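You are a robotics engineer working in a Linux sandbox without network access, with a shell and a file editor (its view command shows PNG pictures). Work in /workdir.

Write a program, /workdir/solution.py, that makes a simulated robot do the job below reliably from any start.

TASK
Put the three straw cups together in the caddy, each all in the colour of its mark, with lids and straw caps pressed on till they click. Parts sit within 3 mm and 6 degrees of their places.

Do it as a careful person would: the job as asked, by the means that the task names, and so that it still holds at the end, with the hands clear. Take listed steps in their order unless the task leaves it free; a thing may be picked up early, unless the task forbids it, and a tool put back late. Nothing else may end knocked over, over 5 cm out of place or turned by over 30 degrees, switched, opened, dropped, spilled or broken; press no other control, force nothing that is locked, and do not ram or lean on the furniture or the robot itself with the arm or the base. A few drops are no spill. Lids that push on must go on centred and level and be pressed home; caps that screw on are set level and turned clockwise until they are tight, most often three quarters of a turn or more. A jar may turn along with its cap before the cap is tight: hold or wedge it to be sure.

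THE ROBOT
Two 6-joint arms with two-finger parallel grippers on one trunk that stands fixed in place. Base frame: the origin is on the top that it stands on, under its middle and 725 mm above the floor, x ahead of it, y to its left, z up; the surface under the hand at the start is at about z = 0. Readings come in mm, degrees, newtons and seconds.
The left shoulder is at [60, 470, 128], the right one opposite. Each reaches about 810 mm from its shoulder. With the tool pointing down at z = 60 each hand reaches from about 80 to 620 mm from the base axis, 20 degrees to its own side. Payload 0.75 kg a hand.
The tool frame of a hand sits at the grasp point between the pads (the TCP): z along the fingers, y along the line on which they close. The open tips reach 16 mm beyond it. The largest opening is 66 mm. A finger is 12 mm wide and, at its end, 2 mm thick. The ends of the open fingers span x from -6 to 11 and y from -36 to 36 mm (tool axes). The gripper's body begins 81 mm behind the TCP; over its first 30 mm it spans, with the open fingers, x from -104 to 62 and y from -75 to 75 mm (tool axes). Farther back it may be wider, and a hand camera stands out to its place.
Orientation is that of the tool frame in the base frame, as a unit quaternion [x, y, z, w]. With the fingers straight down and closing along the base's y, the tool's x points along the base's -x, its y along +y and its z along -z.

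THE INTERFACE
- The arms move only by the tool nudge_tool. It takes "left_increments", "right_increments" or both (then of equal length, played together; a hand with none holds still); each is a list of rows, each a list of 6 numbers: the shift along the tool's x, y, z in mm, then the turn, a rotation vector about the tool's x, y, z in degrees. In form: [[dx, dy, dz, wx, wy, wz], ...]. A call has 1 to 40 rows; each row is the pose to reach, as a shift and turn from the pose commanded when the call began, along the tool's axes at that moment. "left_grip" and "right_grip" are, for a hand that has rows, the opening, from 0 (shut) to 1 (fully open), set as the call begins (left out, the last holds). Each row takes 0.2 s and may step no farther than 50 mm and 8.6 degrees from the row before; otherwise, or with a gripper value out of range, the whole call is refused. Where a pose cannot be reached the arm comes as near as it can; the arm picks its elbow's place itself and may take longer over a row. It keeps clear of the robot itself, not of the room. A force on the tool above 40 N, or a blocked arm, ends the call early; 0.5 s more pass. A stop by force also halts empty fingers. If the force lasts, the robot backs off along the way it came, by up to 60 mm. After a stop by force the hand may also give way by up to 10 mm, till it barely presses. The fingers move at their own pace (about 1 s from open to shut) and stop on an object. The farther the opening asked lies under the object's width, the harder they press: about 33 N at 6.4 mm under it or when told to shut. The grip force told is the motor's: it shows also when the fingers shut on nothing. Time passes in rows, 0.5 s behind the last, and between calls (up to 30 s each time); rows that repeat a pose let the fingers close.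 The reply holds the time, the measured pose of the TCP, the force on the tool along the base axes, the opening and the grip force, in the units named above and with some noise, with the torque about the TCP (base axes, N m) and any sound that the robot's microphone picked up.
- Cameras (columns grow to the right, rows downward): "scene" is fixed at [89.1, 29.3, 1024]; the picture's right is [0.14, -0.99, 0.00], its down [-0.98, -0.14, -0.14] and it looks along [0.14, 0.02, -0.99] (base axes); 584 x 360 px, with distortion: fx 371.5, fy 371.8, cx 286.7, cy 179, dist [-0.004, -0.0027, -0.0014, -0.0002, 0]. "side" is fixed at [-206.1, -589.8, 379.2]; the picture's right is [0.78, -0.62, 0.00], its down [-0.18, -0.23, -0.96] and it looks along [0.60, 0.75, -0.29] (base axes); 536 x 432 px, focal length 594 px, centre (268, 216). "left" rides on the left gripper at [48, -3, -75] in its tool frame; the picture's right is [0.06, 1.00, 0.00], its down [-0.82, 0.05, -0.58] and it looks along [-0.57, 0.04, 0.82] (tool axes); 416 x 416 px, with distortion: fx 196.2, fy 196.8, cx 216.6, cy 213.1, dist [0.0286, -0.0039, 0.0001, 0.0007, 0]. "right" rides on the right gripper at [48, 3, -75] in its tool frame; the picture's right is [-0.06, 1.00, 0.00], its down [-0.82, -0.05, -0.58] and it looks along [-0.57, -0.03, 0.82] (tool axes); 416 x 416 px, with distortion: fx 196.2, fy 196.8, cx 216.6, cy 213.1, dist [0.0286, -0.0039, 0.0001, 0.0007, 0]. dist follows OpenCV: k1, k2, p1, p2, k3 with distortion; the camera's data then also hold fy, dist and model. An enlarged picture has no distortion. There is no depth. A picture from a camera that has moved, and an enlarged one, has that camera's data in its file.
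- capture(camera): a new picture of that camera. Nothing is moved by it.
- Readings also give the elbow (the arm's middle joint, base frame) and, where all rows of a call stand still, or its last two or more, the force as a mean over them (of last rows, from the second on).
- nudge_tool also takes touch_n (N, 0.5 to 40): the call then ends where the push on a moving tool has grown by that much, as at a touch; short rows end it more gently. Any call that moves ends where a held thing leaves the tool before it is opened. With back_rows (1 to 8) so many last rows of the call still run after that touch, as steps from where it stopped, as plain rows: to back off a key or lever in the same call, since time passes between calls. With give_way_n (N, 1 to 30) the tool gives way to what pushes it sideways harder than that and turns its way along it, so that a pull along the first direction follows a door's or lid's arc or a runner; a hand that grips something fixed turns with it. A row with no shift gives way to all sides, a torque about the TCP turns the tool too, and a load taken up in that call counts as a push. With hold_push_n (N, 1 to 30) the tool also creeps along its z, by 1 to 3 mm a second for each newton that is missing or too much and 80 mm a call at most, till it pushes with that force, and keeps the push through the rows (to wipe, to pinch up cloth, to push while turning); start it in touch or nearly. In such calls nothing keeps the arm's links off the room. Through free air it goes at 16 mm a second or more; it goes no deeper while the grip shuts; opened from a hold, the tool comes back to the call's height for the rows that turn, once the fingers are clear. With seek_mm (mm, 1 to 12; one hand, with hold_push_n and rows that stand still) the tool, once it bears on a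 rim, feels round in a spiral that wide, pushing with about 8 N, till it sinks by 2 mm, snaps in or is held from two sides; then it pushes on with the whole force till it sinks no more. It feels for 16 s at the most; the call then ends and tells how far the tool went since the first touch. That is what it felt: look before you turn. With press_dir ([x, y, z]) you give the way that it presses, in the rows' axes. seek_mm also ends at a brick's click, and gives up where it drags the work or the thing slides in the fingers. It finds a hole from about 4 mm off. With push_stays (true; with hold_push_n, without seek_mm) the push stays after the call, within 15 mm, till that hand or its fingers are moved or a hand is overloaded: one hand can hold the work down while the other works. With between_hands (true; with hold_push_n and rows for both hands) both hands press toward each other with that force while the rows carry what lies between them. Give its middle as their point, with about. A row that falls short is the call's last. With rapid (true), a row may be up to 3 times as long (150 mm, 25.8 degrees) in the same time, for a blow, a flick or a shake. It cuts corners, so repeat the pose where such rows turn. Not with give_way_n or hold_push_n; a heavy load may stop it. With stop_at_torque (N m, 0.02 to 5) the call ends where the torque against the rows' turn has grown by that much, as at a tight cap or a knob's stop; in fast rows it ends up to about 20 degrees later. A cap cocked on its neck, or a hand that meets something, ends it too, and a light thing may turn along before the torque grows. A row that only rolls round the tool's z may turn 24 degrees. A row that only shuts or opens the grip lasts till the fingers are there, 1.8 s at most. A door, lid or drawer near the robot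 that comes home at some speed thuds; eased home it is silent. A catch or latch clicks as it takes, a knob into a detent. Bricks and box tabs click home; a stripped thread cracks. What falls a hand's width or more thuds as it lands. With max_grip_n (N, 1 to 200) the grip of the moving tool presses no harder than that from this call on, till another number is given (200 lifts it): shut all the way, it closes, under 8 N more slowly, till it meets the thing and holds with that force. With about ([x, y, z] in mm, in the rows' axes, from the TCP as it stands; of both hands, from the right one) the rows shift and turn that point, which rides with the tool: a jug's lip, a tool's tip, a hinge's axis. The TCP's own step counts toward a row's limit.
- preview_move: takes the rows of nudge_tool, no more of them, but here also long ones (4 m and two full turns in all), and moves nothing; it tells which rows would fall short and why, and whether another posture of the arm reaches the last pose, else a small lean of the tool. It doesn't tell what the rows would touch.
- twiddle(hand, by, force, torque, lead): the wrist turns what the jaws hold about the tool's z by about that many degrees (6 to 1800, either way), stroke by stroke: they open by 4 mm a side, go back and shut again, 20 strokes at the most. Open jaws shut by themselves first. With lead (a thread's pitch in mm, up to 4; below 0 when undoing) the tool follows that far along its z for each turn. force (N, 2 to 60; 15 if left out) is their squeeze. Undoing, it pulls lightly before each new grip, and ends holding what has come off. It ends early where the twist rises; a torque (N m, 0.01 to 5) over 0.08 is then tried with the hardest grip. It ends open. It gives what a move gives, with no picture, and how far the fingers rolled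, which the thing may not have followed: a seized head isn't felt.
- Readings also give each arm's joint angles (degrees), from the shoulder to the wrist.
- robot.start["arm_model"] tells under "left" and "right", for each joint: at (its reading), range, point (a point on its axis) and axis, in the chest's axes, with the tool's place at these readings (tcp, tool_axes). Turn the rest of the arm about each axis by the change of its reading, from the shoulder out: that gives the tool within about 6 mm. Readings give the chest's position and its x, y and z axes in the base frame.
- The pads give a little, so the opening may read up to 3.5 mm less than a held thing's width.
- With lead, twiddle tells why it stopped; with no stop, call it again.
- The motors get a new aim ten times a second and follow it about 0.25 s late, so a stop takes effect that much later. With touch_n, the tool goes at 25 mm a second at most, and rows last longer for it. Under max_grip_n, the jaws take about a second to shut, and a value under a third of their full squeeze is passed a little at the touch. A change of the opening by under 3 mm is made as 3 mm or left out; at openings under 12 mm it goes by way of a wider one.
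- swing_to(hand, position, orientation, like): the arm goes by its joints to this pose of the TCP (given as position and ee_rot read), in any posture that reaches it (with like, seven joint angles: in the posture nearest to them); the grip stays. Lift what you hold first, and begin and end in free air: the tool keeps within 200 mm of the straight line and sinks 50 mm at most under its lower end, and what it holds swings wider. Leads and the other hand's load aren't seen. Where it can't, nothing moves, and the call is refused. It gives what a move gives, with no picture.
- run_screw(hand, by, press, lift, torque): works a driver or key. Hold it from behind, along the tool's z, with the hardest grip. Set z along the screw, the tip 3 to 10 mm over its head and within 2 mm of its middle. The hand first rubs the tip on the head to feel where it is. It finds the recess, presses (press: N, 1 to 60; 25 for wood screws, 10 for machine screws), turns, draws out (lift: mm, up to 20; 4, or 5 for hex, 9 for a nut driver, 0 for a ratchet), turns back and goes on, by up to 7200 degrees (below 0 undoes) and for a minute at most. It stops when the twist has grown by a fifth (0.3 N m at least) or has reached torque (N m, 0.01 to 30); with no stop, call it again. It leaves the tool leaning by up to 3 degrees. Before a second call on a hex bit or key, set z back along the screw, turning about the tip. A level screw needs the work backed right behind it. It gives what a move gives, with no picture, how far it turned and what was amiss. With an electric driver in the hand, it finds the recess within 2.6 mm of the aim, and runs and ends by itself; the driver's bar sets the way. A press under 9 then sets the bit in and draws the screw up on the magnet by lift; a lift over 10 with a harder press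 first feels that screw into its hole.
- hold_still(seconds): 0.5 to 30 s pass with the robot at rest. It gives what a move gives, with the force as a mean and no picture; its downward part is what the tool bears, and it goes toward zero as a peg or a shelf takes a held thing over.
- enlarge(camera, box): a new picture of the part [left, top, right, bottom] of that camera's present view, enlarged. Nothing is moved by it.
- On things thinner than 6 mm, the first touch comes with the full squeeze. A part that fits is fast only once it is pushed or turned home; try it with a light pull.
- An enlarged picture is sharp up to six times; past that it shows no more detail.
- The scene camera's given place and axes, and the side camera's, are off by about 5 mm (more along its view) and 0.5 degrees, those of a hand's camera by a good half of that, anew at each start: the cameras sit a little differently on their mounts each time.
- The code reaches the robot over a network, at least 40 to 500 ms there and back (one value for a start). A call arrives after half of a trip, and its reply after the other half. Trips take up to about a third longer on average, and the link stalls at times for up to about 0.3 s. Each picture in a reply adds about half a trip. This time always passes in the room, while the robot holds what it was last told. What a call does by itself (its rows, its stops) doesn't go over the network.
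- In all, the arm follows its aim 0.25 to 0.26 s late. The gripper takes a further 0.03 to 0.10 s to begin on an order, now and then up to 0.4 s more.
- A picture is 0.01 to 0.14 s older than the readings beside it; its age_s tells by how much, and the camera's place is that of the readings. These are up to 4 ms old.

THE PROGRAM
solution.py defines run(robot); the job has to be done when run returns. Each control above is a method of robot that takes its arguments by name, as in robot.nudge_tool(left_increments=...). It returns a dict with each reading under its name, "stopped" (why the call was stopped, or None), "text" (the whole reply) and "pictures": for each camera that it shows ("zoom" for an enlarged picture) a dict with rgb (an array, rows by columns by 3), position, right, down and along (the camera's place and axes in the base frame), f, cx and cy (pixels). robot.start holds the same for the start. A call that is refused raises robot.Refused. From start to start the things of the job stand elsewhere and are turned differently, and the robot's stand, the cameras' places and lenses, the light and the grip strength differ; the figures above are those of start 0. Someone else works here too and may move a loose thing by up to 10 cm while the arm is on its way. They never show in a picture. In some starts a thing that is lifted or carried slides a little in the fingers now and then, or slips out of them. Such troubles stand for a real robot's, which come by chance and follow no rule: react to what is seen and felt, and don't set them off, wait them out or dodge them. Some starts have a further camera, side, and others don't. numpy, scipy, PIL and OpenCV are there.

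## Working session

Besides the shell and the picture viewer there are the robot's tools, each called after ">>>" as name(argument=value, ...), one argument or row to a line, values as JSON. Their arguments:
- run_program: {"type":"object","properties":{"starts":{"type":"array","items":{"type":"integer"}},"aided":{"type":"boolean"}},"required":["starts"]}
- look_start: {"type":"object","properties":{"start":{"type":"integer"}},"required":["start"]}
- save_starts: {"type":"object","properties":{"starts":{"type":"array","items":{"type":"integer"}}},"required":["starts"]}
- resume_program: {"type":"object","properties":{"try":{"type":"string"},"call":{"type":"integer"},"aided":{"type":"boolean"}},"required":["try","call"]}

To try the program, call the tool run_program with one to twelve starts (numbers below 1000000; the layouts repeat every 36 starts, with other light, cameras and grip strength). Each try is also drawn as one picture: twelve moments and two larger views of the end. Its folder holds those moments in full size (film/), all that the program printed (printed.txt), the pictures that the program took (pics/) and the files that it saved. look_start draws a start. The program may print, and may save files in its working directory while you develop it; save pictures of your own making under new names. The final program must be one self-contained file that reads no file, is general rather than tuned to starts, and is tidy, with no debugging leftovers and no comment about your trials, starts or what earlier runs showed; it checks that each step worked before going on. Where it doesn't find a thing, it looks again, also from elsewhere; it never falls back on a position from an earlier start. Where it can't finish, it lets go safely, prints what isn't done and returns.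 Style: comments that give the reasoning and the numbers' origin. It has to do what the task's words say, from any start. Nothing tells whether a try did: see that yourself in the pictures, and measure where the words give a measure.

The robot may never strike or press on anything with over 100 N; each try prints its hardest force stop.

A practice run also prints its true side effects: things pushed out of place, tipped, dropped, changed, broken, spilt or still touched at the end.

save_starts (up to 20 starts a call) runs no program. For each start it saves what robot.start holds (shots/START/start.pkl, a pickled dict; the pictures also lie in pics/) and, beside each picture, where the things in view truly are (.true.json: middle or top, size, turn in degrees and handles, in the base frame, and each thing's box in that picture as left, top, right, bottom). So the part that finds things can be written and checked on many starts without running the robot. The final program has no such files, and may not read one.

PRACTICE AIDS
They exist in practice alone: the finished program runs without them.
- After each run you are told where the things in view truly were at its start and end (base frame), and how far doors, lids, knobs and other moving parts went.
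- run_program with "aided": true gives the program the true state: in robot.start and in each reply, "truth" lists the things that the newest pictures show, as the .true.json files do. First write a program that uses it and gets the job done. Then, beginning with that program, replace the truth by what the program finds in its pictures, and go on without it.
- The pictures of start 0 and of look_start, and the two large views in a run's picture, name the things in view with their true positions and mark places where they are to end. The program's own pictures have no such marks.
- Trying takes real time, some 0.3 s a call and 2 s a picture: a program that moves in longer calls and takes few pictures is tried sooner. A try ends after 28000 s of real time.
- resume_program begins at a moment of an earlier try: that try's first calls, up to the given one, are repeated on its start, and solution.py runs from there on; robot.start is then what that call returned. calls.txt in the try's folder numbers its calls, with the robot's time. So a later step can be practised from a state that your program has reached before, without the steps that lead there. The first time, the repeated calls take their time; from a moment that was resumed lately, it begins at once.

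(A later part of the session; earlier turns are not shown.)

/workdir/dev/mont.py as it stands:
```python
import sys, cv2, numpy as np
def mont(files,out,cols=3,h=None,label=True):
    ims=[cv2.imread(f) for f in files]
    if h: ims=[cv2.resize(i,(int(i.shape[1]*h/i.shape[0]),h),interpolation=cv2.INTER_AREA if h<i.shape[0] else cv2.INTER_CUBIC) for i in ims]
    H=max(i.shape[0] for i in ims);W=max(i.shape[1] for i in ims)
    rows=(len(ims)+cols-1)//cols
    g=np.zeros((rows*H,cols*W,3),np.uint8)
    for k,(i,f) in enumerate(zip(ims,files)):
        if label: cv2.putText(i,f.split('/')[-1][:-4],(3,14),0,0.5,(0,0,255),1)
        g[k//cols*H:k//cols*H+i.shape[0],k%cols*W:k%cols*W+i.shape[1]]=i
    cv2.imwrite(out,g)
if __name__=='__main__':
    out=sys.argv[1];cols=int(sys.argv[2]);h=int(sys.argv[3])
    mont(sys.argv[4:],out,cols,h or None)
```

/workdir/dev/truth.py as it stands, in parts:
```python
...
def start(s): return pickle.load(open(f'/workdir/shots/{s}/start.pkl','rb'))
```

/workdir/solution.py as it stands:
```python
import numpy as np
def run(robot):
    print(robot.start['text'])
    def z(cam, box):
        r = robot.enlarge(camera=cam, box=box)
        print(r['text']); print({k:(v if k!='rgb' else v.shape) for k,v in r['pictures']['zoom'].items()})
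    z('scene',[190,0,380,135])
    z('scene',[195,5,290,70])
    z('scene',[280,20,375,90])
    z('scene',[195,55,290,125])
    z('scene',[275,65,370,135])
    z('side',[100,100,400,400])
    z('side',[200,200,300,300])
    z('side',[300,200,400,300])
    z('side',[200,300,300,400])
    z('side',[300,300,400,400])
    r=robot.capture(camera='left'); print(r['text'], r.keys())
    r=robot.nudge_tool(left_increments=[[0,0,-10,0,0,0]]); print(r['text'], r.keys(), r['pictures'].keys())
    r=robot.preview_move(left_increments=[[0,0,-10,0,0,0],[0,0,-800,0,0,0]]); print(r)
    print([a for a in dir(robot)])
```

View /workdir/dev/lay.png

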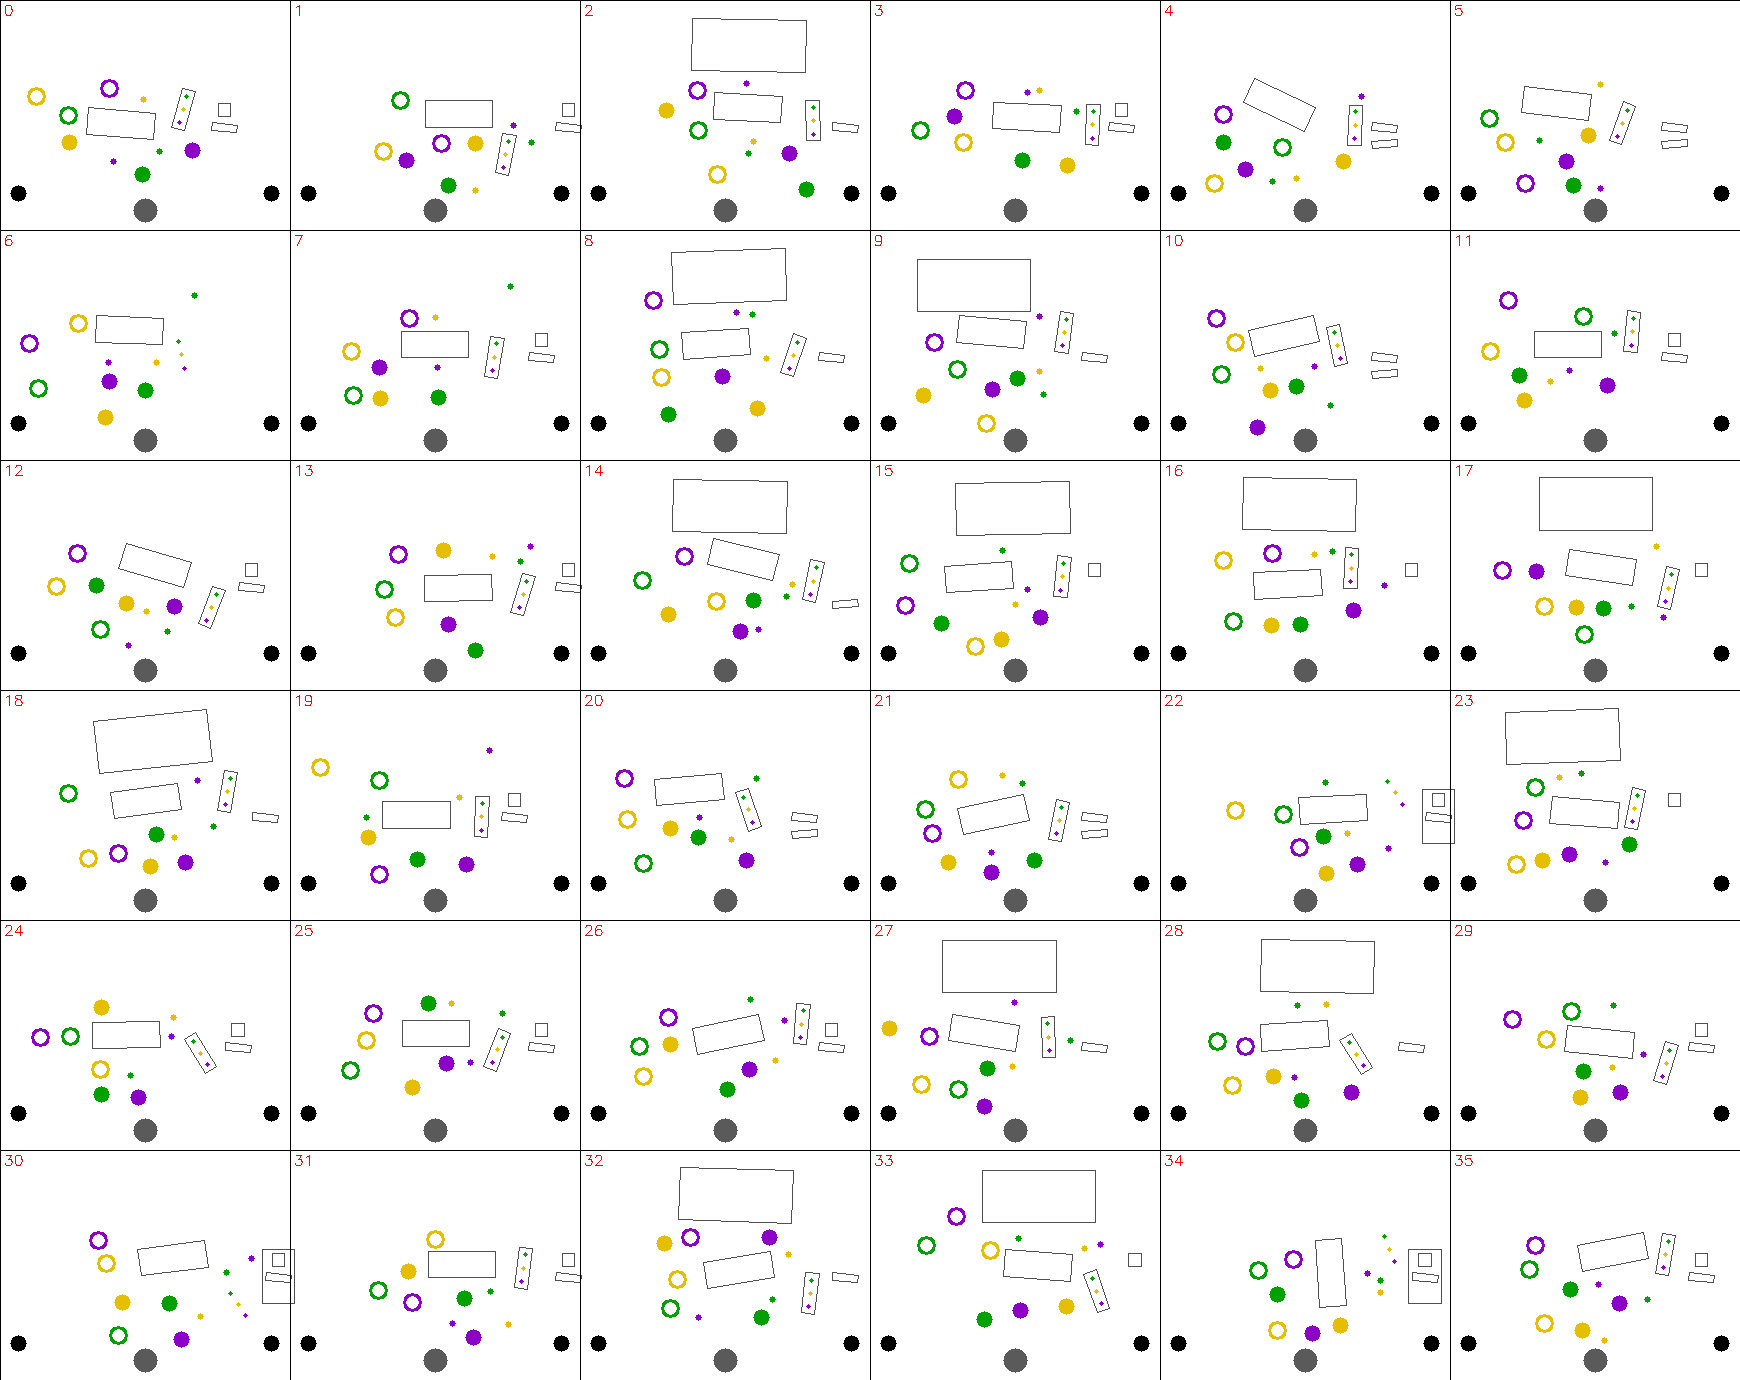

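```bash
cd /workdir; cat > dev/base.py <<'E'
import numpy as np, cv2, pickle
from scipy.spatial.transform import Rotation as Rot
np.set_printoptions(precision=2,suppress=True,linewidth=200)
def rv(v): return Rot.from_rotvec(v).as_matrix()
def logr(R): return Rot.from_matrix(R).as_rotvec()
def down(yaw=0,tilt=0,lean=0):
    return rv([0,0,np.radians(yaw)])@np.diag([-1.,1,-1])@rv([0,np.radians(tilt),0])@rv([np.radians(lean),0,0])
class Bot:
    def __init__(s,robot):
        s.r=robot; s.st=dict(robot.start); s.log=[]
    def upd(s,r):
        if 'left_position' in r: s.st=r
        return r
    def pose(s,h): return np.array(s.st[h+'_position']),Rot.from_quat(s.st[h+'_ee_rot']).as_matrix()
    def step(s,h,dp,dr,n=None,speed=30,**kw):
        p,R=s.pose(h)
        d=np.r_[R.T@dp,np.degrees(R.T@dr)]
        if n is None: n=int(min(40,max(1,np.ceil(max(np.linalg.norm(d[:3])/speed,np.linalg.norm(d[3:])/7)))))
        rows=[(d*(i+1)/n).tolist() for i in range(n)]
        if 'grip' in kw: kw[h+'_grip']=kw.pop('grip')
        rows+=[rows[-1]]*kw.pop('hold',0)
        return s.upd(s.r.nudge_tool(**{h+'_increments':rows},**kw))
    def go(s,h,p1,R1,it=1,**kw):
        for i in range(it):
            p,R=s.pose(h)
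            r=s.step(h,np.array(p1)-p,logr(R1@R.T),**kw)
            if r['stopped']: print('STOP',r['stopped'])
        p,R=s.pose(h)
        return np.array(p1)-p,np.degrees(logr(R1@R.T))
    def pic(s,cam,box=None,tag=None):
        r=s.r.capture(camera=cam) if box is None else s.r.enlarge(camera=cam,box=[int(b) for b in box])
        P=r['pictures'][cam if box is None else 'zoom']
        s.log.append(dict(tag=tag,cam=cam,box=box,pic=P,st={k:v for k,v in s.st.items() if k not in('pictures','text','arm_model')},truth=r.get('truth')))
        return P
    def zoom_at(s,cam,P,pt,size,tag=None):
        d=np.array(pt)-P['position']; z=d@P['along']
        u=P['cx']+P['f']*d@P['right']/z; v=P['cy']+P['f']*d@P['down']/z
        H,W=P['rgb'].shape[:2]
        w=max(size*P['f']/z,min(H,W)/6)/2
        u=np.clip(u,w,W-w);v=np.clip(v,w,H-w)
        return s.pic(cam,[u-w,v-w,u+w,v+w],tag)
    def save(s):
        pickle.dump(dict(log=s.log,start=s.r.start),open('log.pkl','wb'))
def things(r): return {t['name']:t for t in r['truth']}
E
cat > dev/e1.py <<'E'
def run(robot):
    b=Bot(robot); T=things(robot.start); PS=robot.start['pictures']
    for n in ['cup caddy','green beaker','yellow beaker','purple beaker lid','green beaker lid','yellow straw cap','purple straw cap','purple straw']:
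        b.zoom_at('side',PS['side'],T[n]['centre'],max(T[n]['size'])*1.15,n)
    # friction / deadband
    h='left'
    print(b.go(h,[300,100,220],down()))
    for i in range(3): print(b.go(h,[300,100,220],down()), b.st[h+'_wrist_force'])
    for ax in range(3):
        for sg in (1,-1):
            out=[]
            for i in range(6):
                p0,R0=b.pose(h); d=np.zeros(3); d[ax]=sg*1.5
                b.step(h,d,np.zeros(3)); p,R=b.pose(h)
                out.append(np.r_[p-p0,np.degrees(logr(R@R0.T))])
            print('ax',ax,sg); print(np.array(out))
    # gripper shape
    for yaw in (45,135,-45):
        b.go(h,[250,100,200],down(yaw),it=2)
        b.zoom_at('side',PS['side'],[250,100,290],300,'grip%d'%yaw)
        b.zoom_at('side',PS['side'],[250,100,225],110,'grip%d'%yaw)
    b.go(h,[250,100,200],down(-45),grip=0.0,hold=5)
    b.zoom_at('side',PS['side'],[250,100,290],300,'gripshut')
    b.zoom_at('side',PS['side'],[250,100,225],110,'gripshut')
    b.pic(h,tag='shut'); b.pic(h,[160,130,280,250],tag='shut')
    print(b.st['text'])
    b.save()
E
cat dev/base.py dev/e1.py > solution.py
```

```text
(no output)
```

>>> run_program(
  starts=[6],
  aided=true,
)

```text
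start 6: the program ran to its end; ended at 67 s after 65 calls; force stops 0; side effects: none; picture: runs/004_start6/film.png
truly, at the start (base frame, mm): cup caddy middle [407.0, 57.0, 16.0], turned 88.0 degrees; green beaker middle [189.0, 395.0, 44.0], turned -69.0 degrees; green straw middle [365.0, -125.0, 75.0], turned 11.0 degrees; purple beaker middle [358.0, 429.0, 44.0], turned 53.0 degrees; purple straw middle [266.0, -145.0, 75.0], turned 11.0 degrees; yellow beaker middle [432.0, 247.0, 44.0], turned 96.0 degrees; yellow straw middle [316.0, -135.0, 75.0], turned 11.0 degrees; green beaker lid middle [184.0, -1.0, 11.0], turned -14.0 degrees; green straw cap middle [534.0, -183.0, 9.0], turned 34.0 degrees; purple beaker lid middle [215.0, 131.0, 11.0], turned -52.0 degrees; purple straw cap middle [286.0, 135.0, 9.0], turned 103.0 degrees; yellow beaker lid middle [84.0, 147.0, 11.0], turned -56.0 degrees; yellow straw cap middle [286.0, -42.0, 9.0], turned -83.0 degrees; red pizza box left front ear middle [422.0, -476.0, 2.0], turned to -0.0 degrees (shut 90.0, open 0.0); red pizza box front wall middle [320.0, -476.0, 2.0], turned to -0.0 degrees (shut 90.0, open 0.0); red pizza box wall top middle [320.0, -447.0, 2.0], turned to -0.0 degrees (shut 90.0, open 0.0)
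truly, at the end (base frame, mm): cup caddy middle [407.0, 57.0, 16.0], turned 88.0 degrees; green beaker middle [189.0, 395.0, 44.0], turned -69.0 degrees; green straw middle [365.0, -125.0, 75.0], turned 11.0 degrees; purple beaker middle [358.0, 429.0, 44.0], turned 53.0 degrees; purple straw middle [266.0, -145.0, 75.0], turned 11.0 degrees; yellow beaker middle [432.0, 247.0, 44.0], turned 96.0 degrees; yellow straw middle [316.0, -135.0, 75.0], turned 11.0 degrees; green beaker lid middle [184.0, -1.0, 11.0], turned -14.0 degrees; green straw cap middle [534.0, -183.0, 9.0], turned 34.0 degrees; purple beaker lid middle [215.0, 131.0, 11.0], turned -52.0 degrees; purple straw cap middle [286.0, 135.0, 9.0], turned 103.0 degrees; yellow beaker lid middle [84.0, 147.0, 11.0], turned -56.0 degrees; yellow straw cap middle [286.0, -42.0, 9.0], turned -83.0 degrees; red pizza box left front ear middle [422.0, -476.0, 2.0], turned to -0.0 degrees (shut 90.0, open 0.0); red pizza box front wall middle [320.0, -476.0, 2.0], turned to -0.0 degrees (shut 90.0, open 0.0); red pizza box wall top middle [320.0, -447.0, 2.0], turned to -0.0 degrees (shut 90.0, open 0.0)
truly, parts that move: red pizza box left front ear turns from 90 (shut) to 0 (open) degrees: -0 at the start, -0 to -0 on the way, -0 at the end; red pizza box front wall turns from 90 (shut) to 0 (open) degrees: -0 at the start, -0 to -0 on the way, -0 at the end; red pizza box wall top turns from 90 (shut) to 0 (open) degrees: -0 at the start, -0 to -0 on the way, -0 at the end
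,  0.8,  0.2]), array([-0.11,  0.23, -0.23])) [-8.9, 14.3, -6.9]
(array([-0.3,  3. ,  0. ]), array([ 0.46,  0.11, -0.23])) [0.6, -2.2, 3.4]
(array([-0.5,  1.8,  1.2]), array([0.23, 0.11, 0.  ])) [0.4, -0.8, 0.8]
ax 0 1
[[ 0.7   0.9  -0.1   0.11 -0.   -0.23]
 [ 0.7   0.8  -0.1   0.11 -0.    0.  ]
 [ 1.    0.    1.1  -0.11  0.   -0.  ]
 [ 2.1   0.3   0.1   0.    0.    0.  ]
 [ 1.   -0.2   0.2  -0.   -0.11  0.  ]
 [ 2.1   0.6   0.3   0.    0.    0.  ]]
ax 0 -1
[[ 0.2  -0.1   0.2   0.    0.    0.  ]
 [-0.2  -0.1  -0.1   0.    0.    0.  ]
 [-1.5  -0.9  -0.2   0.    0.11 -0.23]
 [-1.   -0.3  -0.6   0.23 -0.    0.11]
 [-1.1  -0.1  -0.8   0.11  0.11  0.  ]
 [-1.4   0.2  -3.1   0.23  0.23 -0.11]]
ax 1 1
[[-0.5   0.3  -1.    0.23  0.11 -0.  ]
 [-0.5   1.   -2.7   0.23  0.11  0.  ]
 [-0.7   1.1  -2.3   0.35  0.23  0.12]
 [ 0.4   1.2  -2.    0.11  0.11  0.  ]
 [-0.7   1.1   0.1   0.    0.    0.  ]
 [ 0.5   1.5   0.4   0.    0.    0.  ]]
ax 1 -1
[[ 0.    0.1   0.1   0.    0.    0.  ]
 [ 0.    0.    0.1   0.    0.    0.  ]
 [ 0.   -0.2   0.4  -0.11 -0.11 -0.  ]
 [ 0.   -1.6   2.7  -0.34 -0.23 -0.  ]
 [-0.3  -1.5   2.6  -0.34 -0.23 -0.  ]
 [ 0.2  -0.8   3.   -0.23 -0.11 -0.  ]]
ax 2 1
[[-0.3  -0.4   0.7   0.    0.    0.  ]
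 [ 0.   -0.1   2.2   0.    0.    0.  ]
 [-0.3  -0.1   1.3   0.    0.    0.  ]
 [-0.1   0.2   1.5  -0.   -0.11 -0.  ]
 [ 0.1   0.1   1.4   0.    0.    0.  ]
 [ 0.2  -0.1   1.7   0.    0.    0.  ]]
ax 2 -1
[[ 0.   -0.1   0.5  -0.11  0.    0.  ]
 [ 0.   -0.2  -0.1   0.    0.    0.  ]
 [ 0.3  -0.8  -0.3  -0.23 -0.11 -0.11]
 [ 0.1  -0.5  -1.3  -0.   -0.11 -0.  ]
 [ 0.5  -0.1  -1.7  -0.11  0.   -0.  ]
 [-0.3   0.3  -2.7   0.23  0.11  0.  ]]
t: 65.2
left_position: [250.5, 98.7, 204.1]
left_ee_rot: [0.387, 0.922, -0.002, 0.004]
left_wrist_force: [-6.8, 13.3, -7.3]
left_mean force: [-7.19, 13.63, -7.03]
left_moment: [-0.31, -0.25, 0.05]
left_gripper_width: 0.0
left_finger_force: 25.9
left_joint angles: [62.9, 11.0, 0.0, 80.4, 0.0, 88.2, 17.3]
left_elbow: [112.9, 367.1, 411.2]
right_position: [396.7, -469.6, 254.9]
right_ee_rot: [0.0, 1.0, 0.001, -0.005]
right_wrist_force: [0.1, 0.3, -0.1]
right_mean force: [0.23, 0.24, -0.02]
right_moment: [0.01, 0.02, 0.01]
right_gripper_width: 66.1
right_finger_force: 0.0
right_joint angles: [0.0, -3.7, 0.0, 89.3, 0.1, 95.1, 0.0]
right_elbow: [100.1, -469.9, 430.7]
left joints allow a turn about the tool's z of: [190.0, -150.0]
chest position: [0.1, -0.0, 128.1]
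chest axes: [[1.0, 0.0, 0.0], [0.0, 1.0, 0.0], [0.0, 0.0, 1.0]]
```

```bash
cd /workdir; d=$(ls -d runs/* | tail -1); ls $d $d/pics | grep -v json | tr '\n' ' '; head -48 $d/printed.txt
```

```text
runs/004_start6: calls.txt film film.png log.pkl pics printed.txt solution.py  runs/004_start6/pics: 000_left.png 000_right.png 000_scene.png 000_side.png 001_zoom.png 002_zoom.png 003_zoom.png 004_zoom.png 005_zoom.png 006_zoom.png 007_zoom.png 008_zoom.png 060_zoom.png 061_zoom.png 065_zoom.png 066_zoom.png 070_zoom.png 071_zoom.png 073_zoom.png 074_zoom.png 075_left.png 077_zoom.png (array([ 2. , -3.8, -1.6]), array([-0.46,  0.  ,  0.34]))
(array([-0.4,  0.8,  0.2]), array([-0.11,  0.23, -0.23])) [-8.9, 14.3, -6.9]
(array([-0.3,  3. ,  0. ]), array([ 0.46,  0.11, -0.23])) [0.6, -2.2, 3.4]
(array([-0.5,  1.8,  1.2]), array([0.23, 0.11, 0.  ])) [0.4, -0.8, 0.8]
ax 0 1
[[ 0.7   0.9  -0.1   0.11 -0.   -0.23]
 [ 0.7   0.8  -0.1   0.11 -0.    0.  ]
 [ 1.    0.    1.1  -0.11  0.   -0.  ]
 [ 2.1   0.3   0.1   0.    0.    0.  ]
 [ 1.   -0.2   0.2  -0.   -0.11  0.  ]
 [ 2.1   0.6   0.3   0.    0.    0.  ]]
ax 0 -1
[[ 0.2  -0.1   0.2   0.    0.    0.  ]
 [-0.2  -0.1  -0.1   0.    0.    0.  ]
 [-1.5  -0.9  -0.2   0.    0.11 -0.23]
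 [-1.   -0.3  -0.6   0.23 -0.    0.11]
 [-1.1  -0.1  -0.8   0.11  0.11  0.  ]
 [-1.4   0.2  -3.1   0.23  0.23 -0.11]]
ax 1 1
[[-0.5   0.3  -1.    0.23  0.11 -0.  ]
 [-0.5   1.   -2.7   0.23  0.11  0.  ]
 [-0.7   1.1  -2.3   0.35  0.23  0.12]
 [ 0.4   1.2  -2.    0.11  0.11  0.  ]
 [-0.7   1.1   0.1   0.    0.    0.  ]
 [ 0.5   1.5   0.4   0.    0.    0.  ]]
ax 1 -1
[[ 0.    0.1   0.1   0.    0.    0.  ]
 [ 0.    0.    0.1   0.    0.    0.  ]
 [ 0.   -0.2   0.4  -0.11 -0.11 -0.  ]
 [ 0.   -1.6   2.7  -0.34 -0.23 -0.  ]
 [-0.3  -1.5   2.6  -0.34 -0.23 -0.  ]
 [ 0.2  -0.8   3.   -0.23 -0.11 -0.  ]]
ax 2 1
[[-0.3  -0.4   0.7   0.    0.    0.  ]
 [ 0.   -0.1   2.2   0.    0.    0.  ]
 [-0.3  -0.1   1.3   0.    0.    0.  ]
 [-0.1   0.2   1.5  -0.   -0.11 -0.  ]
 [ 0.1   0.1   1.4   0.    0.    0.  ]
 [ 0.2  -0.1   1.7   0.    0.    0.  ]]
ax 2 -1
[[ 0.   -0.1   0.5  -0.11  0.    0.  ]
 [ 0.   -0.2  -0.1   0.    0.    0.  ]
 [ 0.3  -0.8  -0.3  -0.23 -0.11 -0.11]
 [ 0.1  -0.5  -1.3  -0.   -0.11 -0.  ]
 [ 0.5  -0.1  -1.7  -0.11  0.   -0.  ]
 [-0.3   0.3  -2.7   0.23  0.11  0.  ]]
t: 65.2
left_position: [250.5, 98.7, 204.1]
```

```bash
cd /workdir; d=runs/004_start6/pics; python3 dev/mont.py dev/m.png 4 0 $d/00[1-8]_zoom.png; python3 dev/mont.py dev/m2.png 4 380 $d/06[0156]_zoom.png $d/07[0134]_zoom.png $d/075_left.png $d/077_zoom.png $d/000_left.png; cat runs/004_start6/calls.txt | tail -22 | tr '\n' ';'
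```

```text
44 42.1 s nudge_tool;45 43.2 s nudge_tool;46 44.3 s nudge_tool;47 45.3 s nudge_tool;48 46.3 s nudge_tool;49 48.6 s nudge_tool;50 49.7 s nudge_tool;51 50.0 s enlarge;52 50.4 s enlarge;53 53.6 s nudge_tool;54 54.6 s nudge_tool;55 55.0 s enlarge;56 55.4 s enlarge;57 61.0 s nudge_tool;58 62.3 s nudge_tool;59 62.6 s enlarge;60 63.1 s enlarge;61 65.2 s nudge_tool;62 65.6 s enlarge;63 66.0 s enlarge;64 66.5 s capture;65 66.9 s enlarge;
```

View /workdir/dev/m.png

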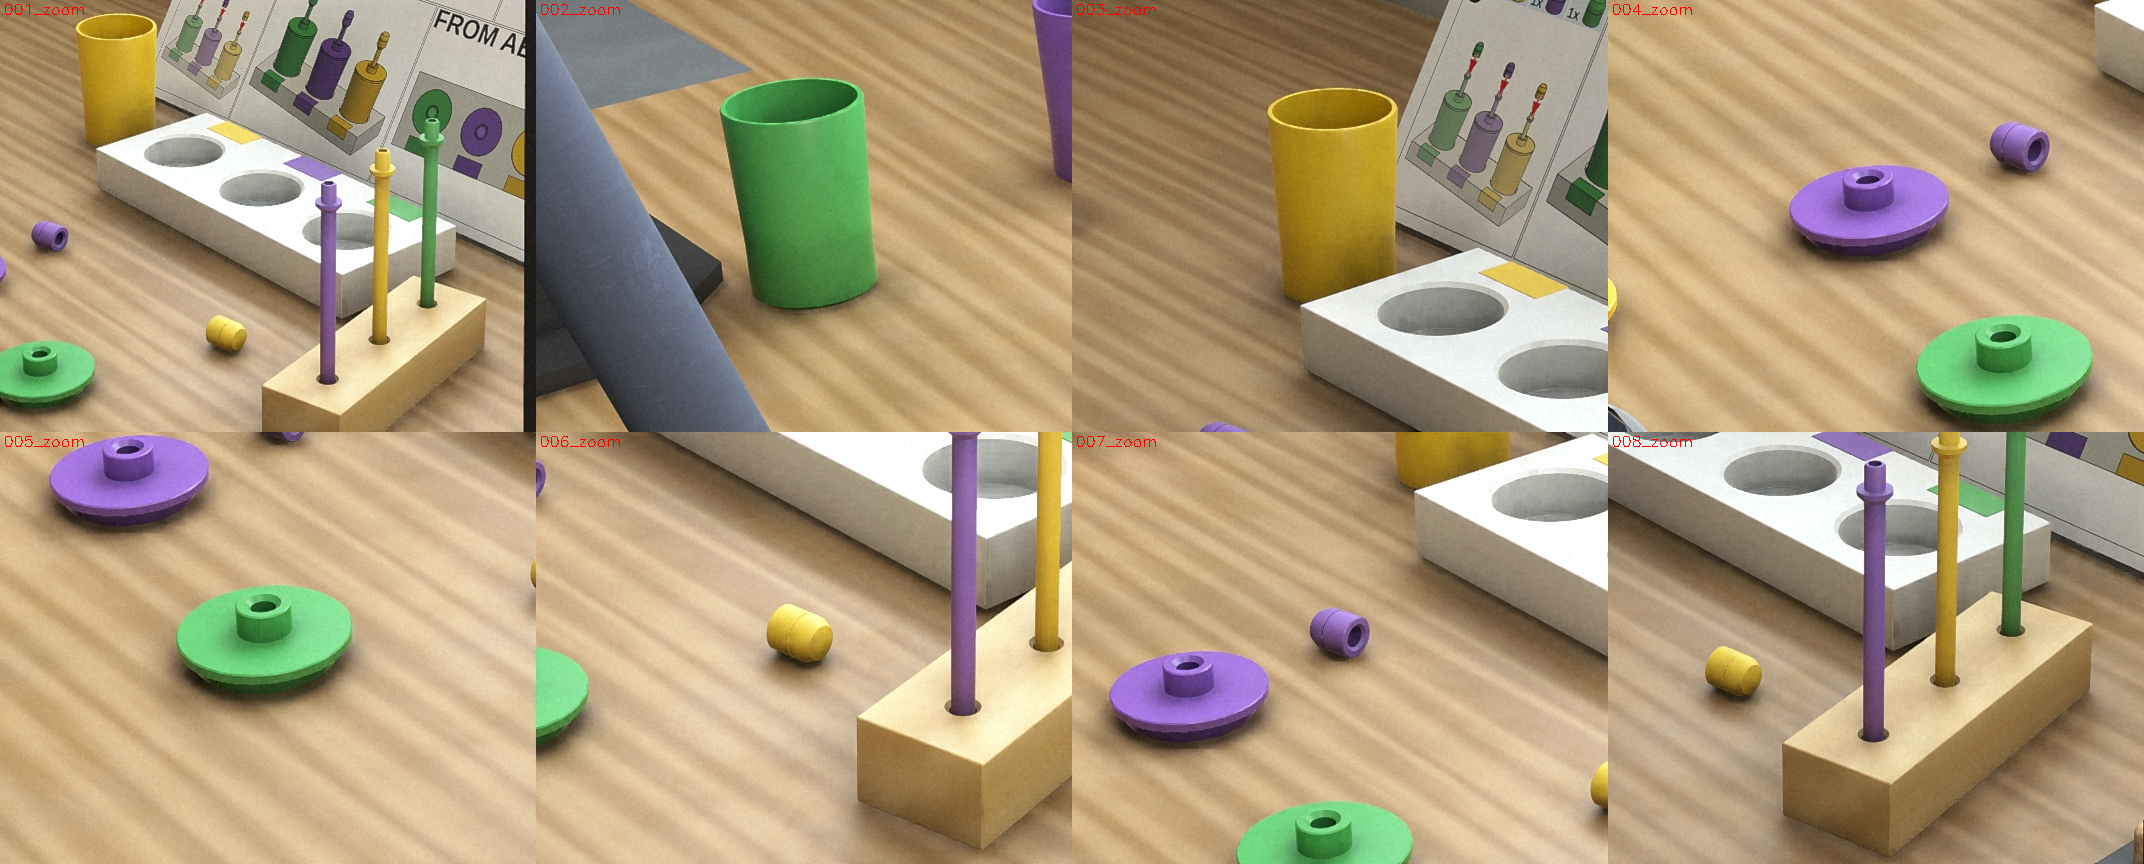

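View /workdir/dev/m2.png

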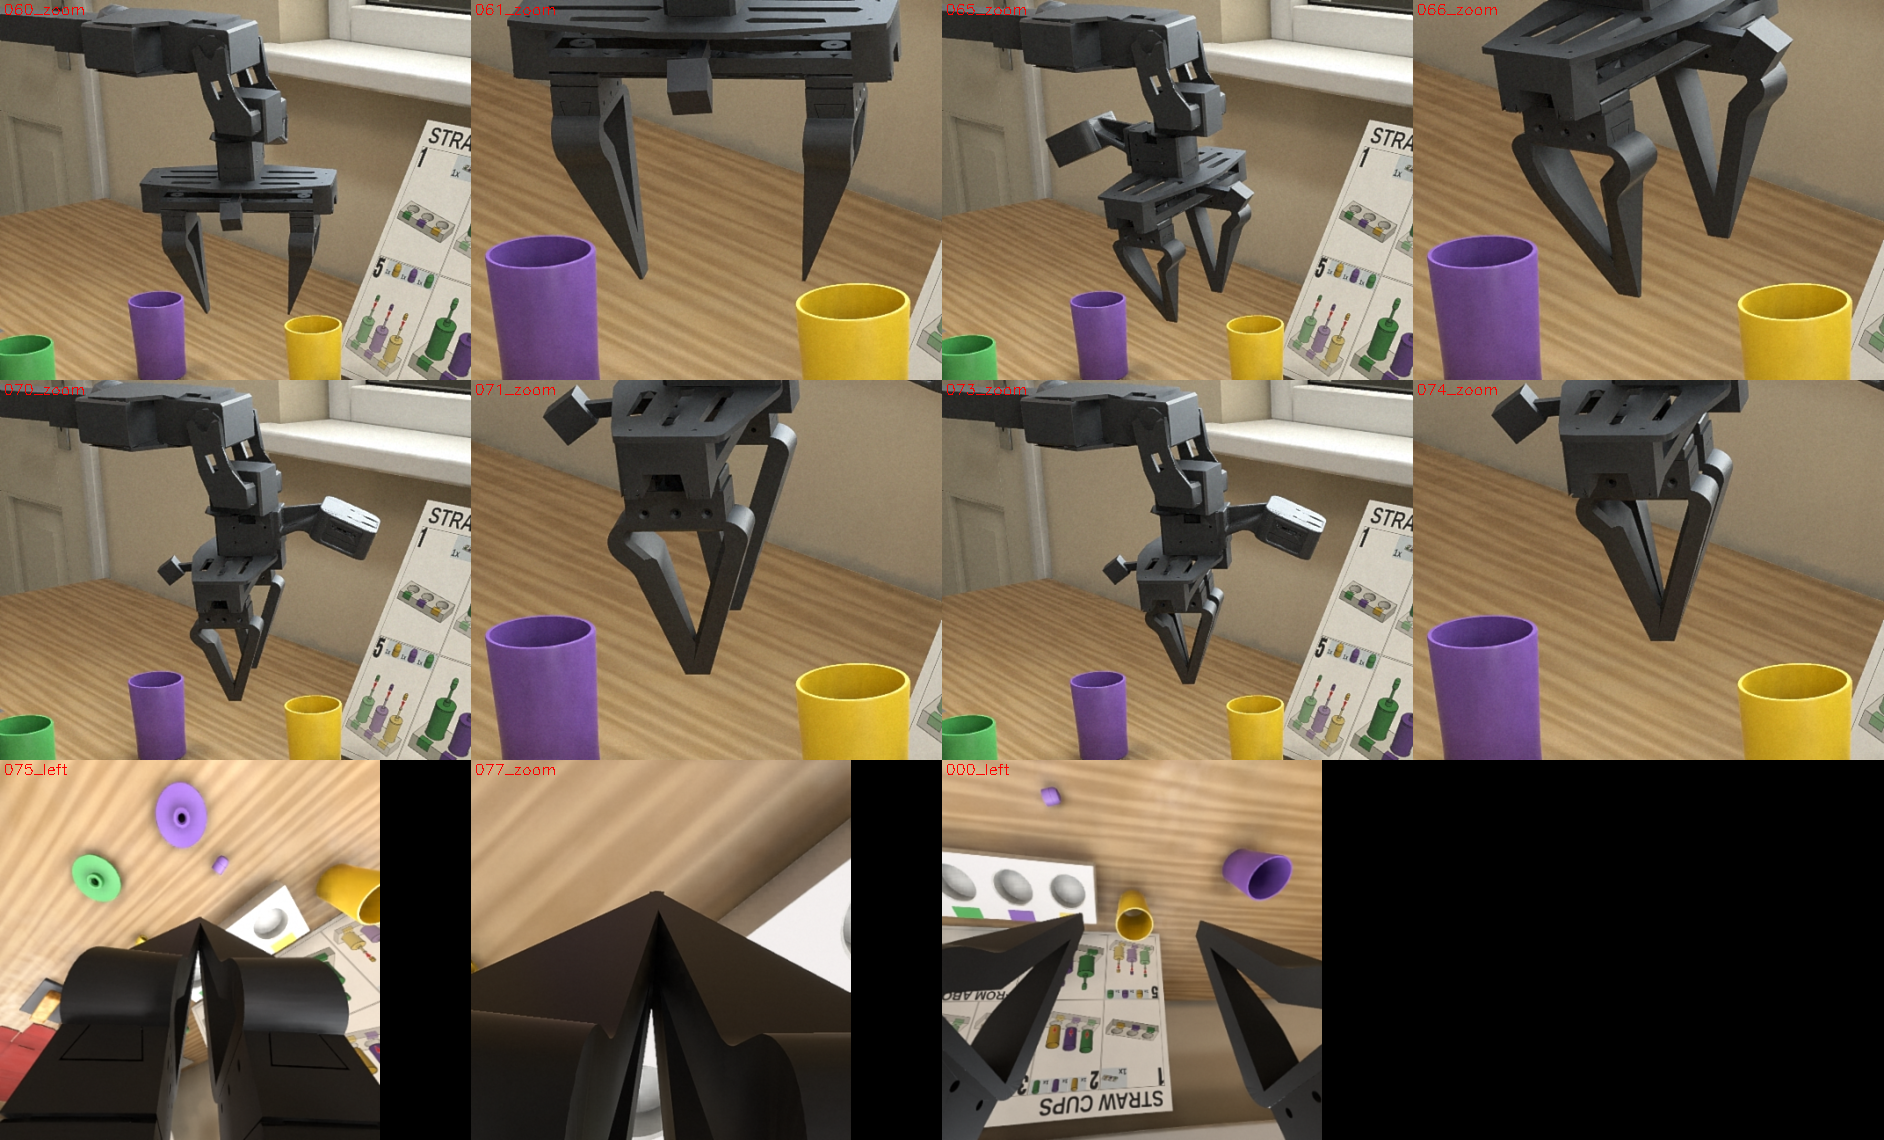

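```bash
cd /workdir; cat > dev/e2.py <<'E'
def run(robot):
    b=Bot(robot); T=things(robot.start); PS=robot.start['pictures']
    rng=np.random.default_rng(1)
    park={'left':[300,520,330],'right':[300,-520,330]}
    for h in park: b.go(h,park[h],down())
    b.pic('scene',tag='scene')
    for c in ([400,50,0],[200,50,0],[300,300,0],[330,-120,0]): b.zoom_at('scene',PS['scene'],c,330,'scene')
    cad=np.array(T['cup caddy']['centre'])
    for h,sg in(('left',1),('right',-1)):
        for k in range(36):
            for tr in range(200):
                p=np.array([rng.uniform(170,380),sg*rng.uniform(-100,300),rng.uniform(190,290)])
                yaw=rng.uniform(-110,110)-sg*40; tilt=rng.uniform(-20,45); lean=rng.uniform(-25,25)
                if k%4==0: tilt=lean=0
                R=down(yaw,tilt,lean)
                c=p+R@[48,0,-75]; d=R.T@(cad-c); d/=np.linalg.norm(d)
                a=np.degrees(np.arctan2(d[0],d[2]))
                w=p-200*R[:,2]
                if -25<a<5 and abs(d[1])<0.45 and 300<np.linalg.norm(w-[60,sg*470,128])<570 and w[0]>110: break
            else: continue
            try:
                b.go(h,p,R); b.pic(h,tag='cal')
                if k%4==0:
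                    b.step(h,np.array([0,sg*15,10.]),np.zeros(3)); b.step(h,-np.array([0,sg*15,10.]),np.zeros(3)); b.pic(h,tag='cal')
            except robot.Refused as e: print(e)
        b.go(h,park[h],down())
    b.save()
E
cat dev/base.py dev/e2.py > solution.py
```

```text
(no output)
```

>>> run_program(
  starts=[6,3],
  aided=true,
)

```text
start 6: the program ran to its end; ended at 280 s after 177 calls; force stops 0; side effects: none; picture: runs/005_start6/film.png
truly, at the start (base frame, mm): cup caddy middle [407.0, 57.0, 16.0], turned 88.0 degrees; green beaker middle [189.0, 395.0, 44.0], turned -69.0 degrees; green straw middle [365.0, -125.0, 75.0], turned 11.0 degrees; purple beaker middle [358.0, 429.0, 44.0], turned 53.0 degrees; purple straw middle [266.0, -145.0, 75.0], turned 11.0 degrees; yellow beaker middle [432.0, 247.0, 44.0], turned 96.0 degrees; yellow straw middle [316.0, -135.0, 75.0], turned 11.0 degrees; green beaker lid middle [184.0, -1.0, 11.0], turned -14.0 degrees; green straw cap middle [534.0, -183.0, 9.0], turned 34.0 degrees; purple beaker lid middle [215.0, 131.0, 11.0], turned -52.0 degrees; purple straw cap middle [286.0, 135.0, 9.0], turned 103.0 degrees; yellow beaker lid middle [84.0, 147.0, 11.0], turned -56.0 degrees; yellow straw cap middle [286.0, -42.0, 9.0], turned -83.0 degrees; red pizza box left front ear middle [422.0, -476.0, 2.0], turned to -0.0 degrees (shut 90.0, open 0.0); red pizza box front wall middle [320.0, -476.0, 2.0], turned to -0.0 degrees (shut 90.0, open 0.0); red pizza box wall top middle [320.0, -447.0, 2.0], turned to -0.0 degrees (shut 90.0, open 0.0)
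truly, at the end (base frame, mm): cup caddy middle [407.0, 57.0, 16.0], turned 88.0 degrees; green beaker middle [189.0, 395.0, 44.0], turned -69.0 degrees; green straw middle [365.0, -125.0, 75.0], turned 11.0 degrees; purple beaker middle [358.0, 429.0, 44.0], turned 53.0 degrees; purple straw middle [266.0, -145.0, 75.0], turned 11.0 degrees; yellow beaker middle [432.0, 247.0, 44.0], turned 96.0 degrees; yellow straw middle [316.0, -135.0, 75.0], turned 11.0 degrees; green beaker lid middle [184.0, -1.0, 11.0], turned -14.0 degrees; green straw cap middle [534.0, -183.0, 9.0], turned 34.0 degrees; purple beaker lid middle [215.0, 131.0, 11.0], turned -52.0 degrees; purple straw cap middle [286.0, 135.0, 9.0], turned 103.0 degrees; yellow beaker lid middle [84.0, 147.0, 11.0], turned -56.0 degrees; yellow straw cap middle [286.0, -42.0, 9.0], turned -83.0 degrees; red pizza box front wall middle [320.0, -476.0, 2.0], turned to -0.0 degrees (shut 90.0, open 0.0); red pizza box wall top middle [320.0, -447.0, 2.0], turned to -0.0 degrees (shut 90.0, open 0.0); red pizza box middle [320.0, -583.0, 2.0], turned -180.0 degrees
truly, parts that move: red pizza box left front ear turns from 90 (shut) to 0 (open) degrees: -0 at the start, -0 to -0 on the way, -0 at the end; red pizza box front wall turns from 90 (shut) to 0 (open) degrees: -0 at the start, -0 to -0 on the way, -0 at the end; red pizza box wall top turns from 90 (shut) to 0 (open) degrees: -0 at the start, -0 to -0 on the way, -0 at the end

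start 3: the program ran to its end; ended at 273 s after 207 calls; force stops 0; side effects: none; picture: runs/005_start3/film.png
truly, at the start (base frame, mm): cup caddy middle [343.0, -43.0, 16.0], turned -93.0 degrees; green beaker middle [294.0, 351.0, 44.0], turned 95.0 degrees; green straw middle [366.0, -290.0, 75.0], turned -2.0 degrees; purple beaker middle [442.0, 183.0, 44.0], turned -173.0 degrees; purple straw middle [266.0, -287.0, 75.0], turned -2.0 degrees; yellow beaker middle [250.0, 191.0, 44.0], turned -93.0 degrees; yellow straw middle [316.0, -288.0, 75.0], turned -2.0 degrees; green beaker lid middle [182.0, -28.0, 11.0], turned -167.0 degrees; green straw cap middle [365.0, -226.0, 9.0], turned -179.0 degrees; purple beaker lid middle [346.0, 224.0, 11.0], turned 55.0 degrees; purple straw cap middle [435.0, -45.0, 9.0], turned 61.0 degrees; yellow beaker lid middle [164.0, -193.0, 11.0], turned -106.0 degrees; yellow straw cap middle [444.0, -90.0, 9.0], turned 70.0 degrees; straw holder middle [316.0, -288.0, 16.0], turned -2.0 degrees; sugared toast stick middle [305.0, -395.0, 18.0], turned -95.0 degrees; syrup tub middle [370.0, -395.0, 22.0], turned -90.0 degrees
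truly, at the end (base frame, mm): cup caddy middle [343.0, -43.0, 16.0], turned -93.0 degrees; green beaker middle [294.0, 351.0, 44.0], turned 95.0 degrees; green straw middle [366.0, -290.0, 75.0], turned -2.0 degrees; purple beaker middle [442.0, 183.0, 44.0], turned -173.0 degrees; purple straw middle [266.0, -287.0, 75.0], turned -2.0 degrees; yellow beaker middle [250.0, 191.0, 44.0], turned -93.0 degrees; yellow straw middle [316.0, -288.0, 75.0], turned -2.0 degrees; green beaker lid middle [182.0, -28.0, 11.0], turned -167.0 degrees; green straw cap middle [365.0, -226.0, 9.0], turned -179.0 degrees; purple beaker lid middle [346.0, 224.0, 11.0], turned 55.0 degrees; purple straw cap middle [435.0, -45.0, 9.0], turned 61.0 degrees; yellow beaker lid middle [164.0, -193.0, 11.0], turned -106.0 degrees; yellow straw cap middle [444.0, -90.0, 9.0], turned 70.0 degrees; red pizza box inner wall middle [320.0, -519.0, 2.0], turned to 0.0 degrees (shut 90.0, open 0.0); red pizza box wall top middle [320.0, -547.0, 2.0], turned to -0.0 degrees (shut 90.0, open 0.0); red pizza box front wall middle [320.0, -576.0, 2.0], turned to -0.0 degrees (shut 90.0, open 0.0)
truly, parts that move: red pizza box inner wall turns from 90 (shut) to 0 (open) degrees: 0 at the start, 0 to 0 on the way, 0 at the end; red pizza box wall top turns from 90 (shut) to 0 (open) degrees: -0 at the start, -0 to -0 on the way, -0 at the end; red pizza box front wall turns from 90 (shut) to 0 (open) degrees: -0 at the start, -0 to -0 on the way, -0 at the end
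```

```bash
cd /workdir; ls runs; d=$(ls -d runs/* | tail -1); ls $d/pics | wc -l; python3 dev/mont.py dev/m.png 6 300 $(ls $d/pics/*_left.png | head -12) $(ls $d/pics/*_right.png | head -12)
```

```text
003_start6
004_start6
005_start3
005_start6
174
```

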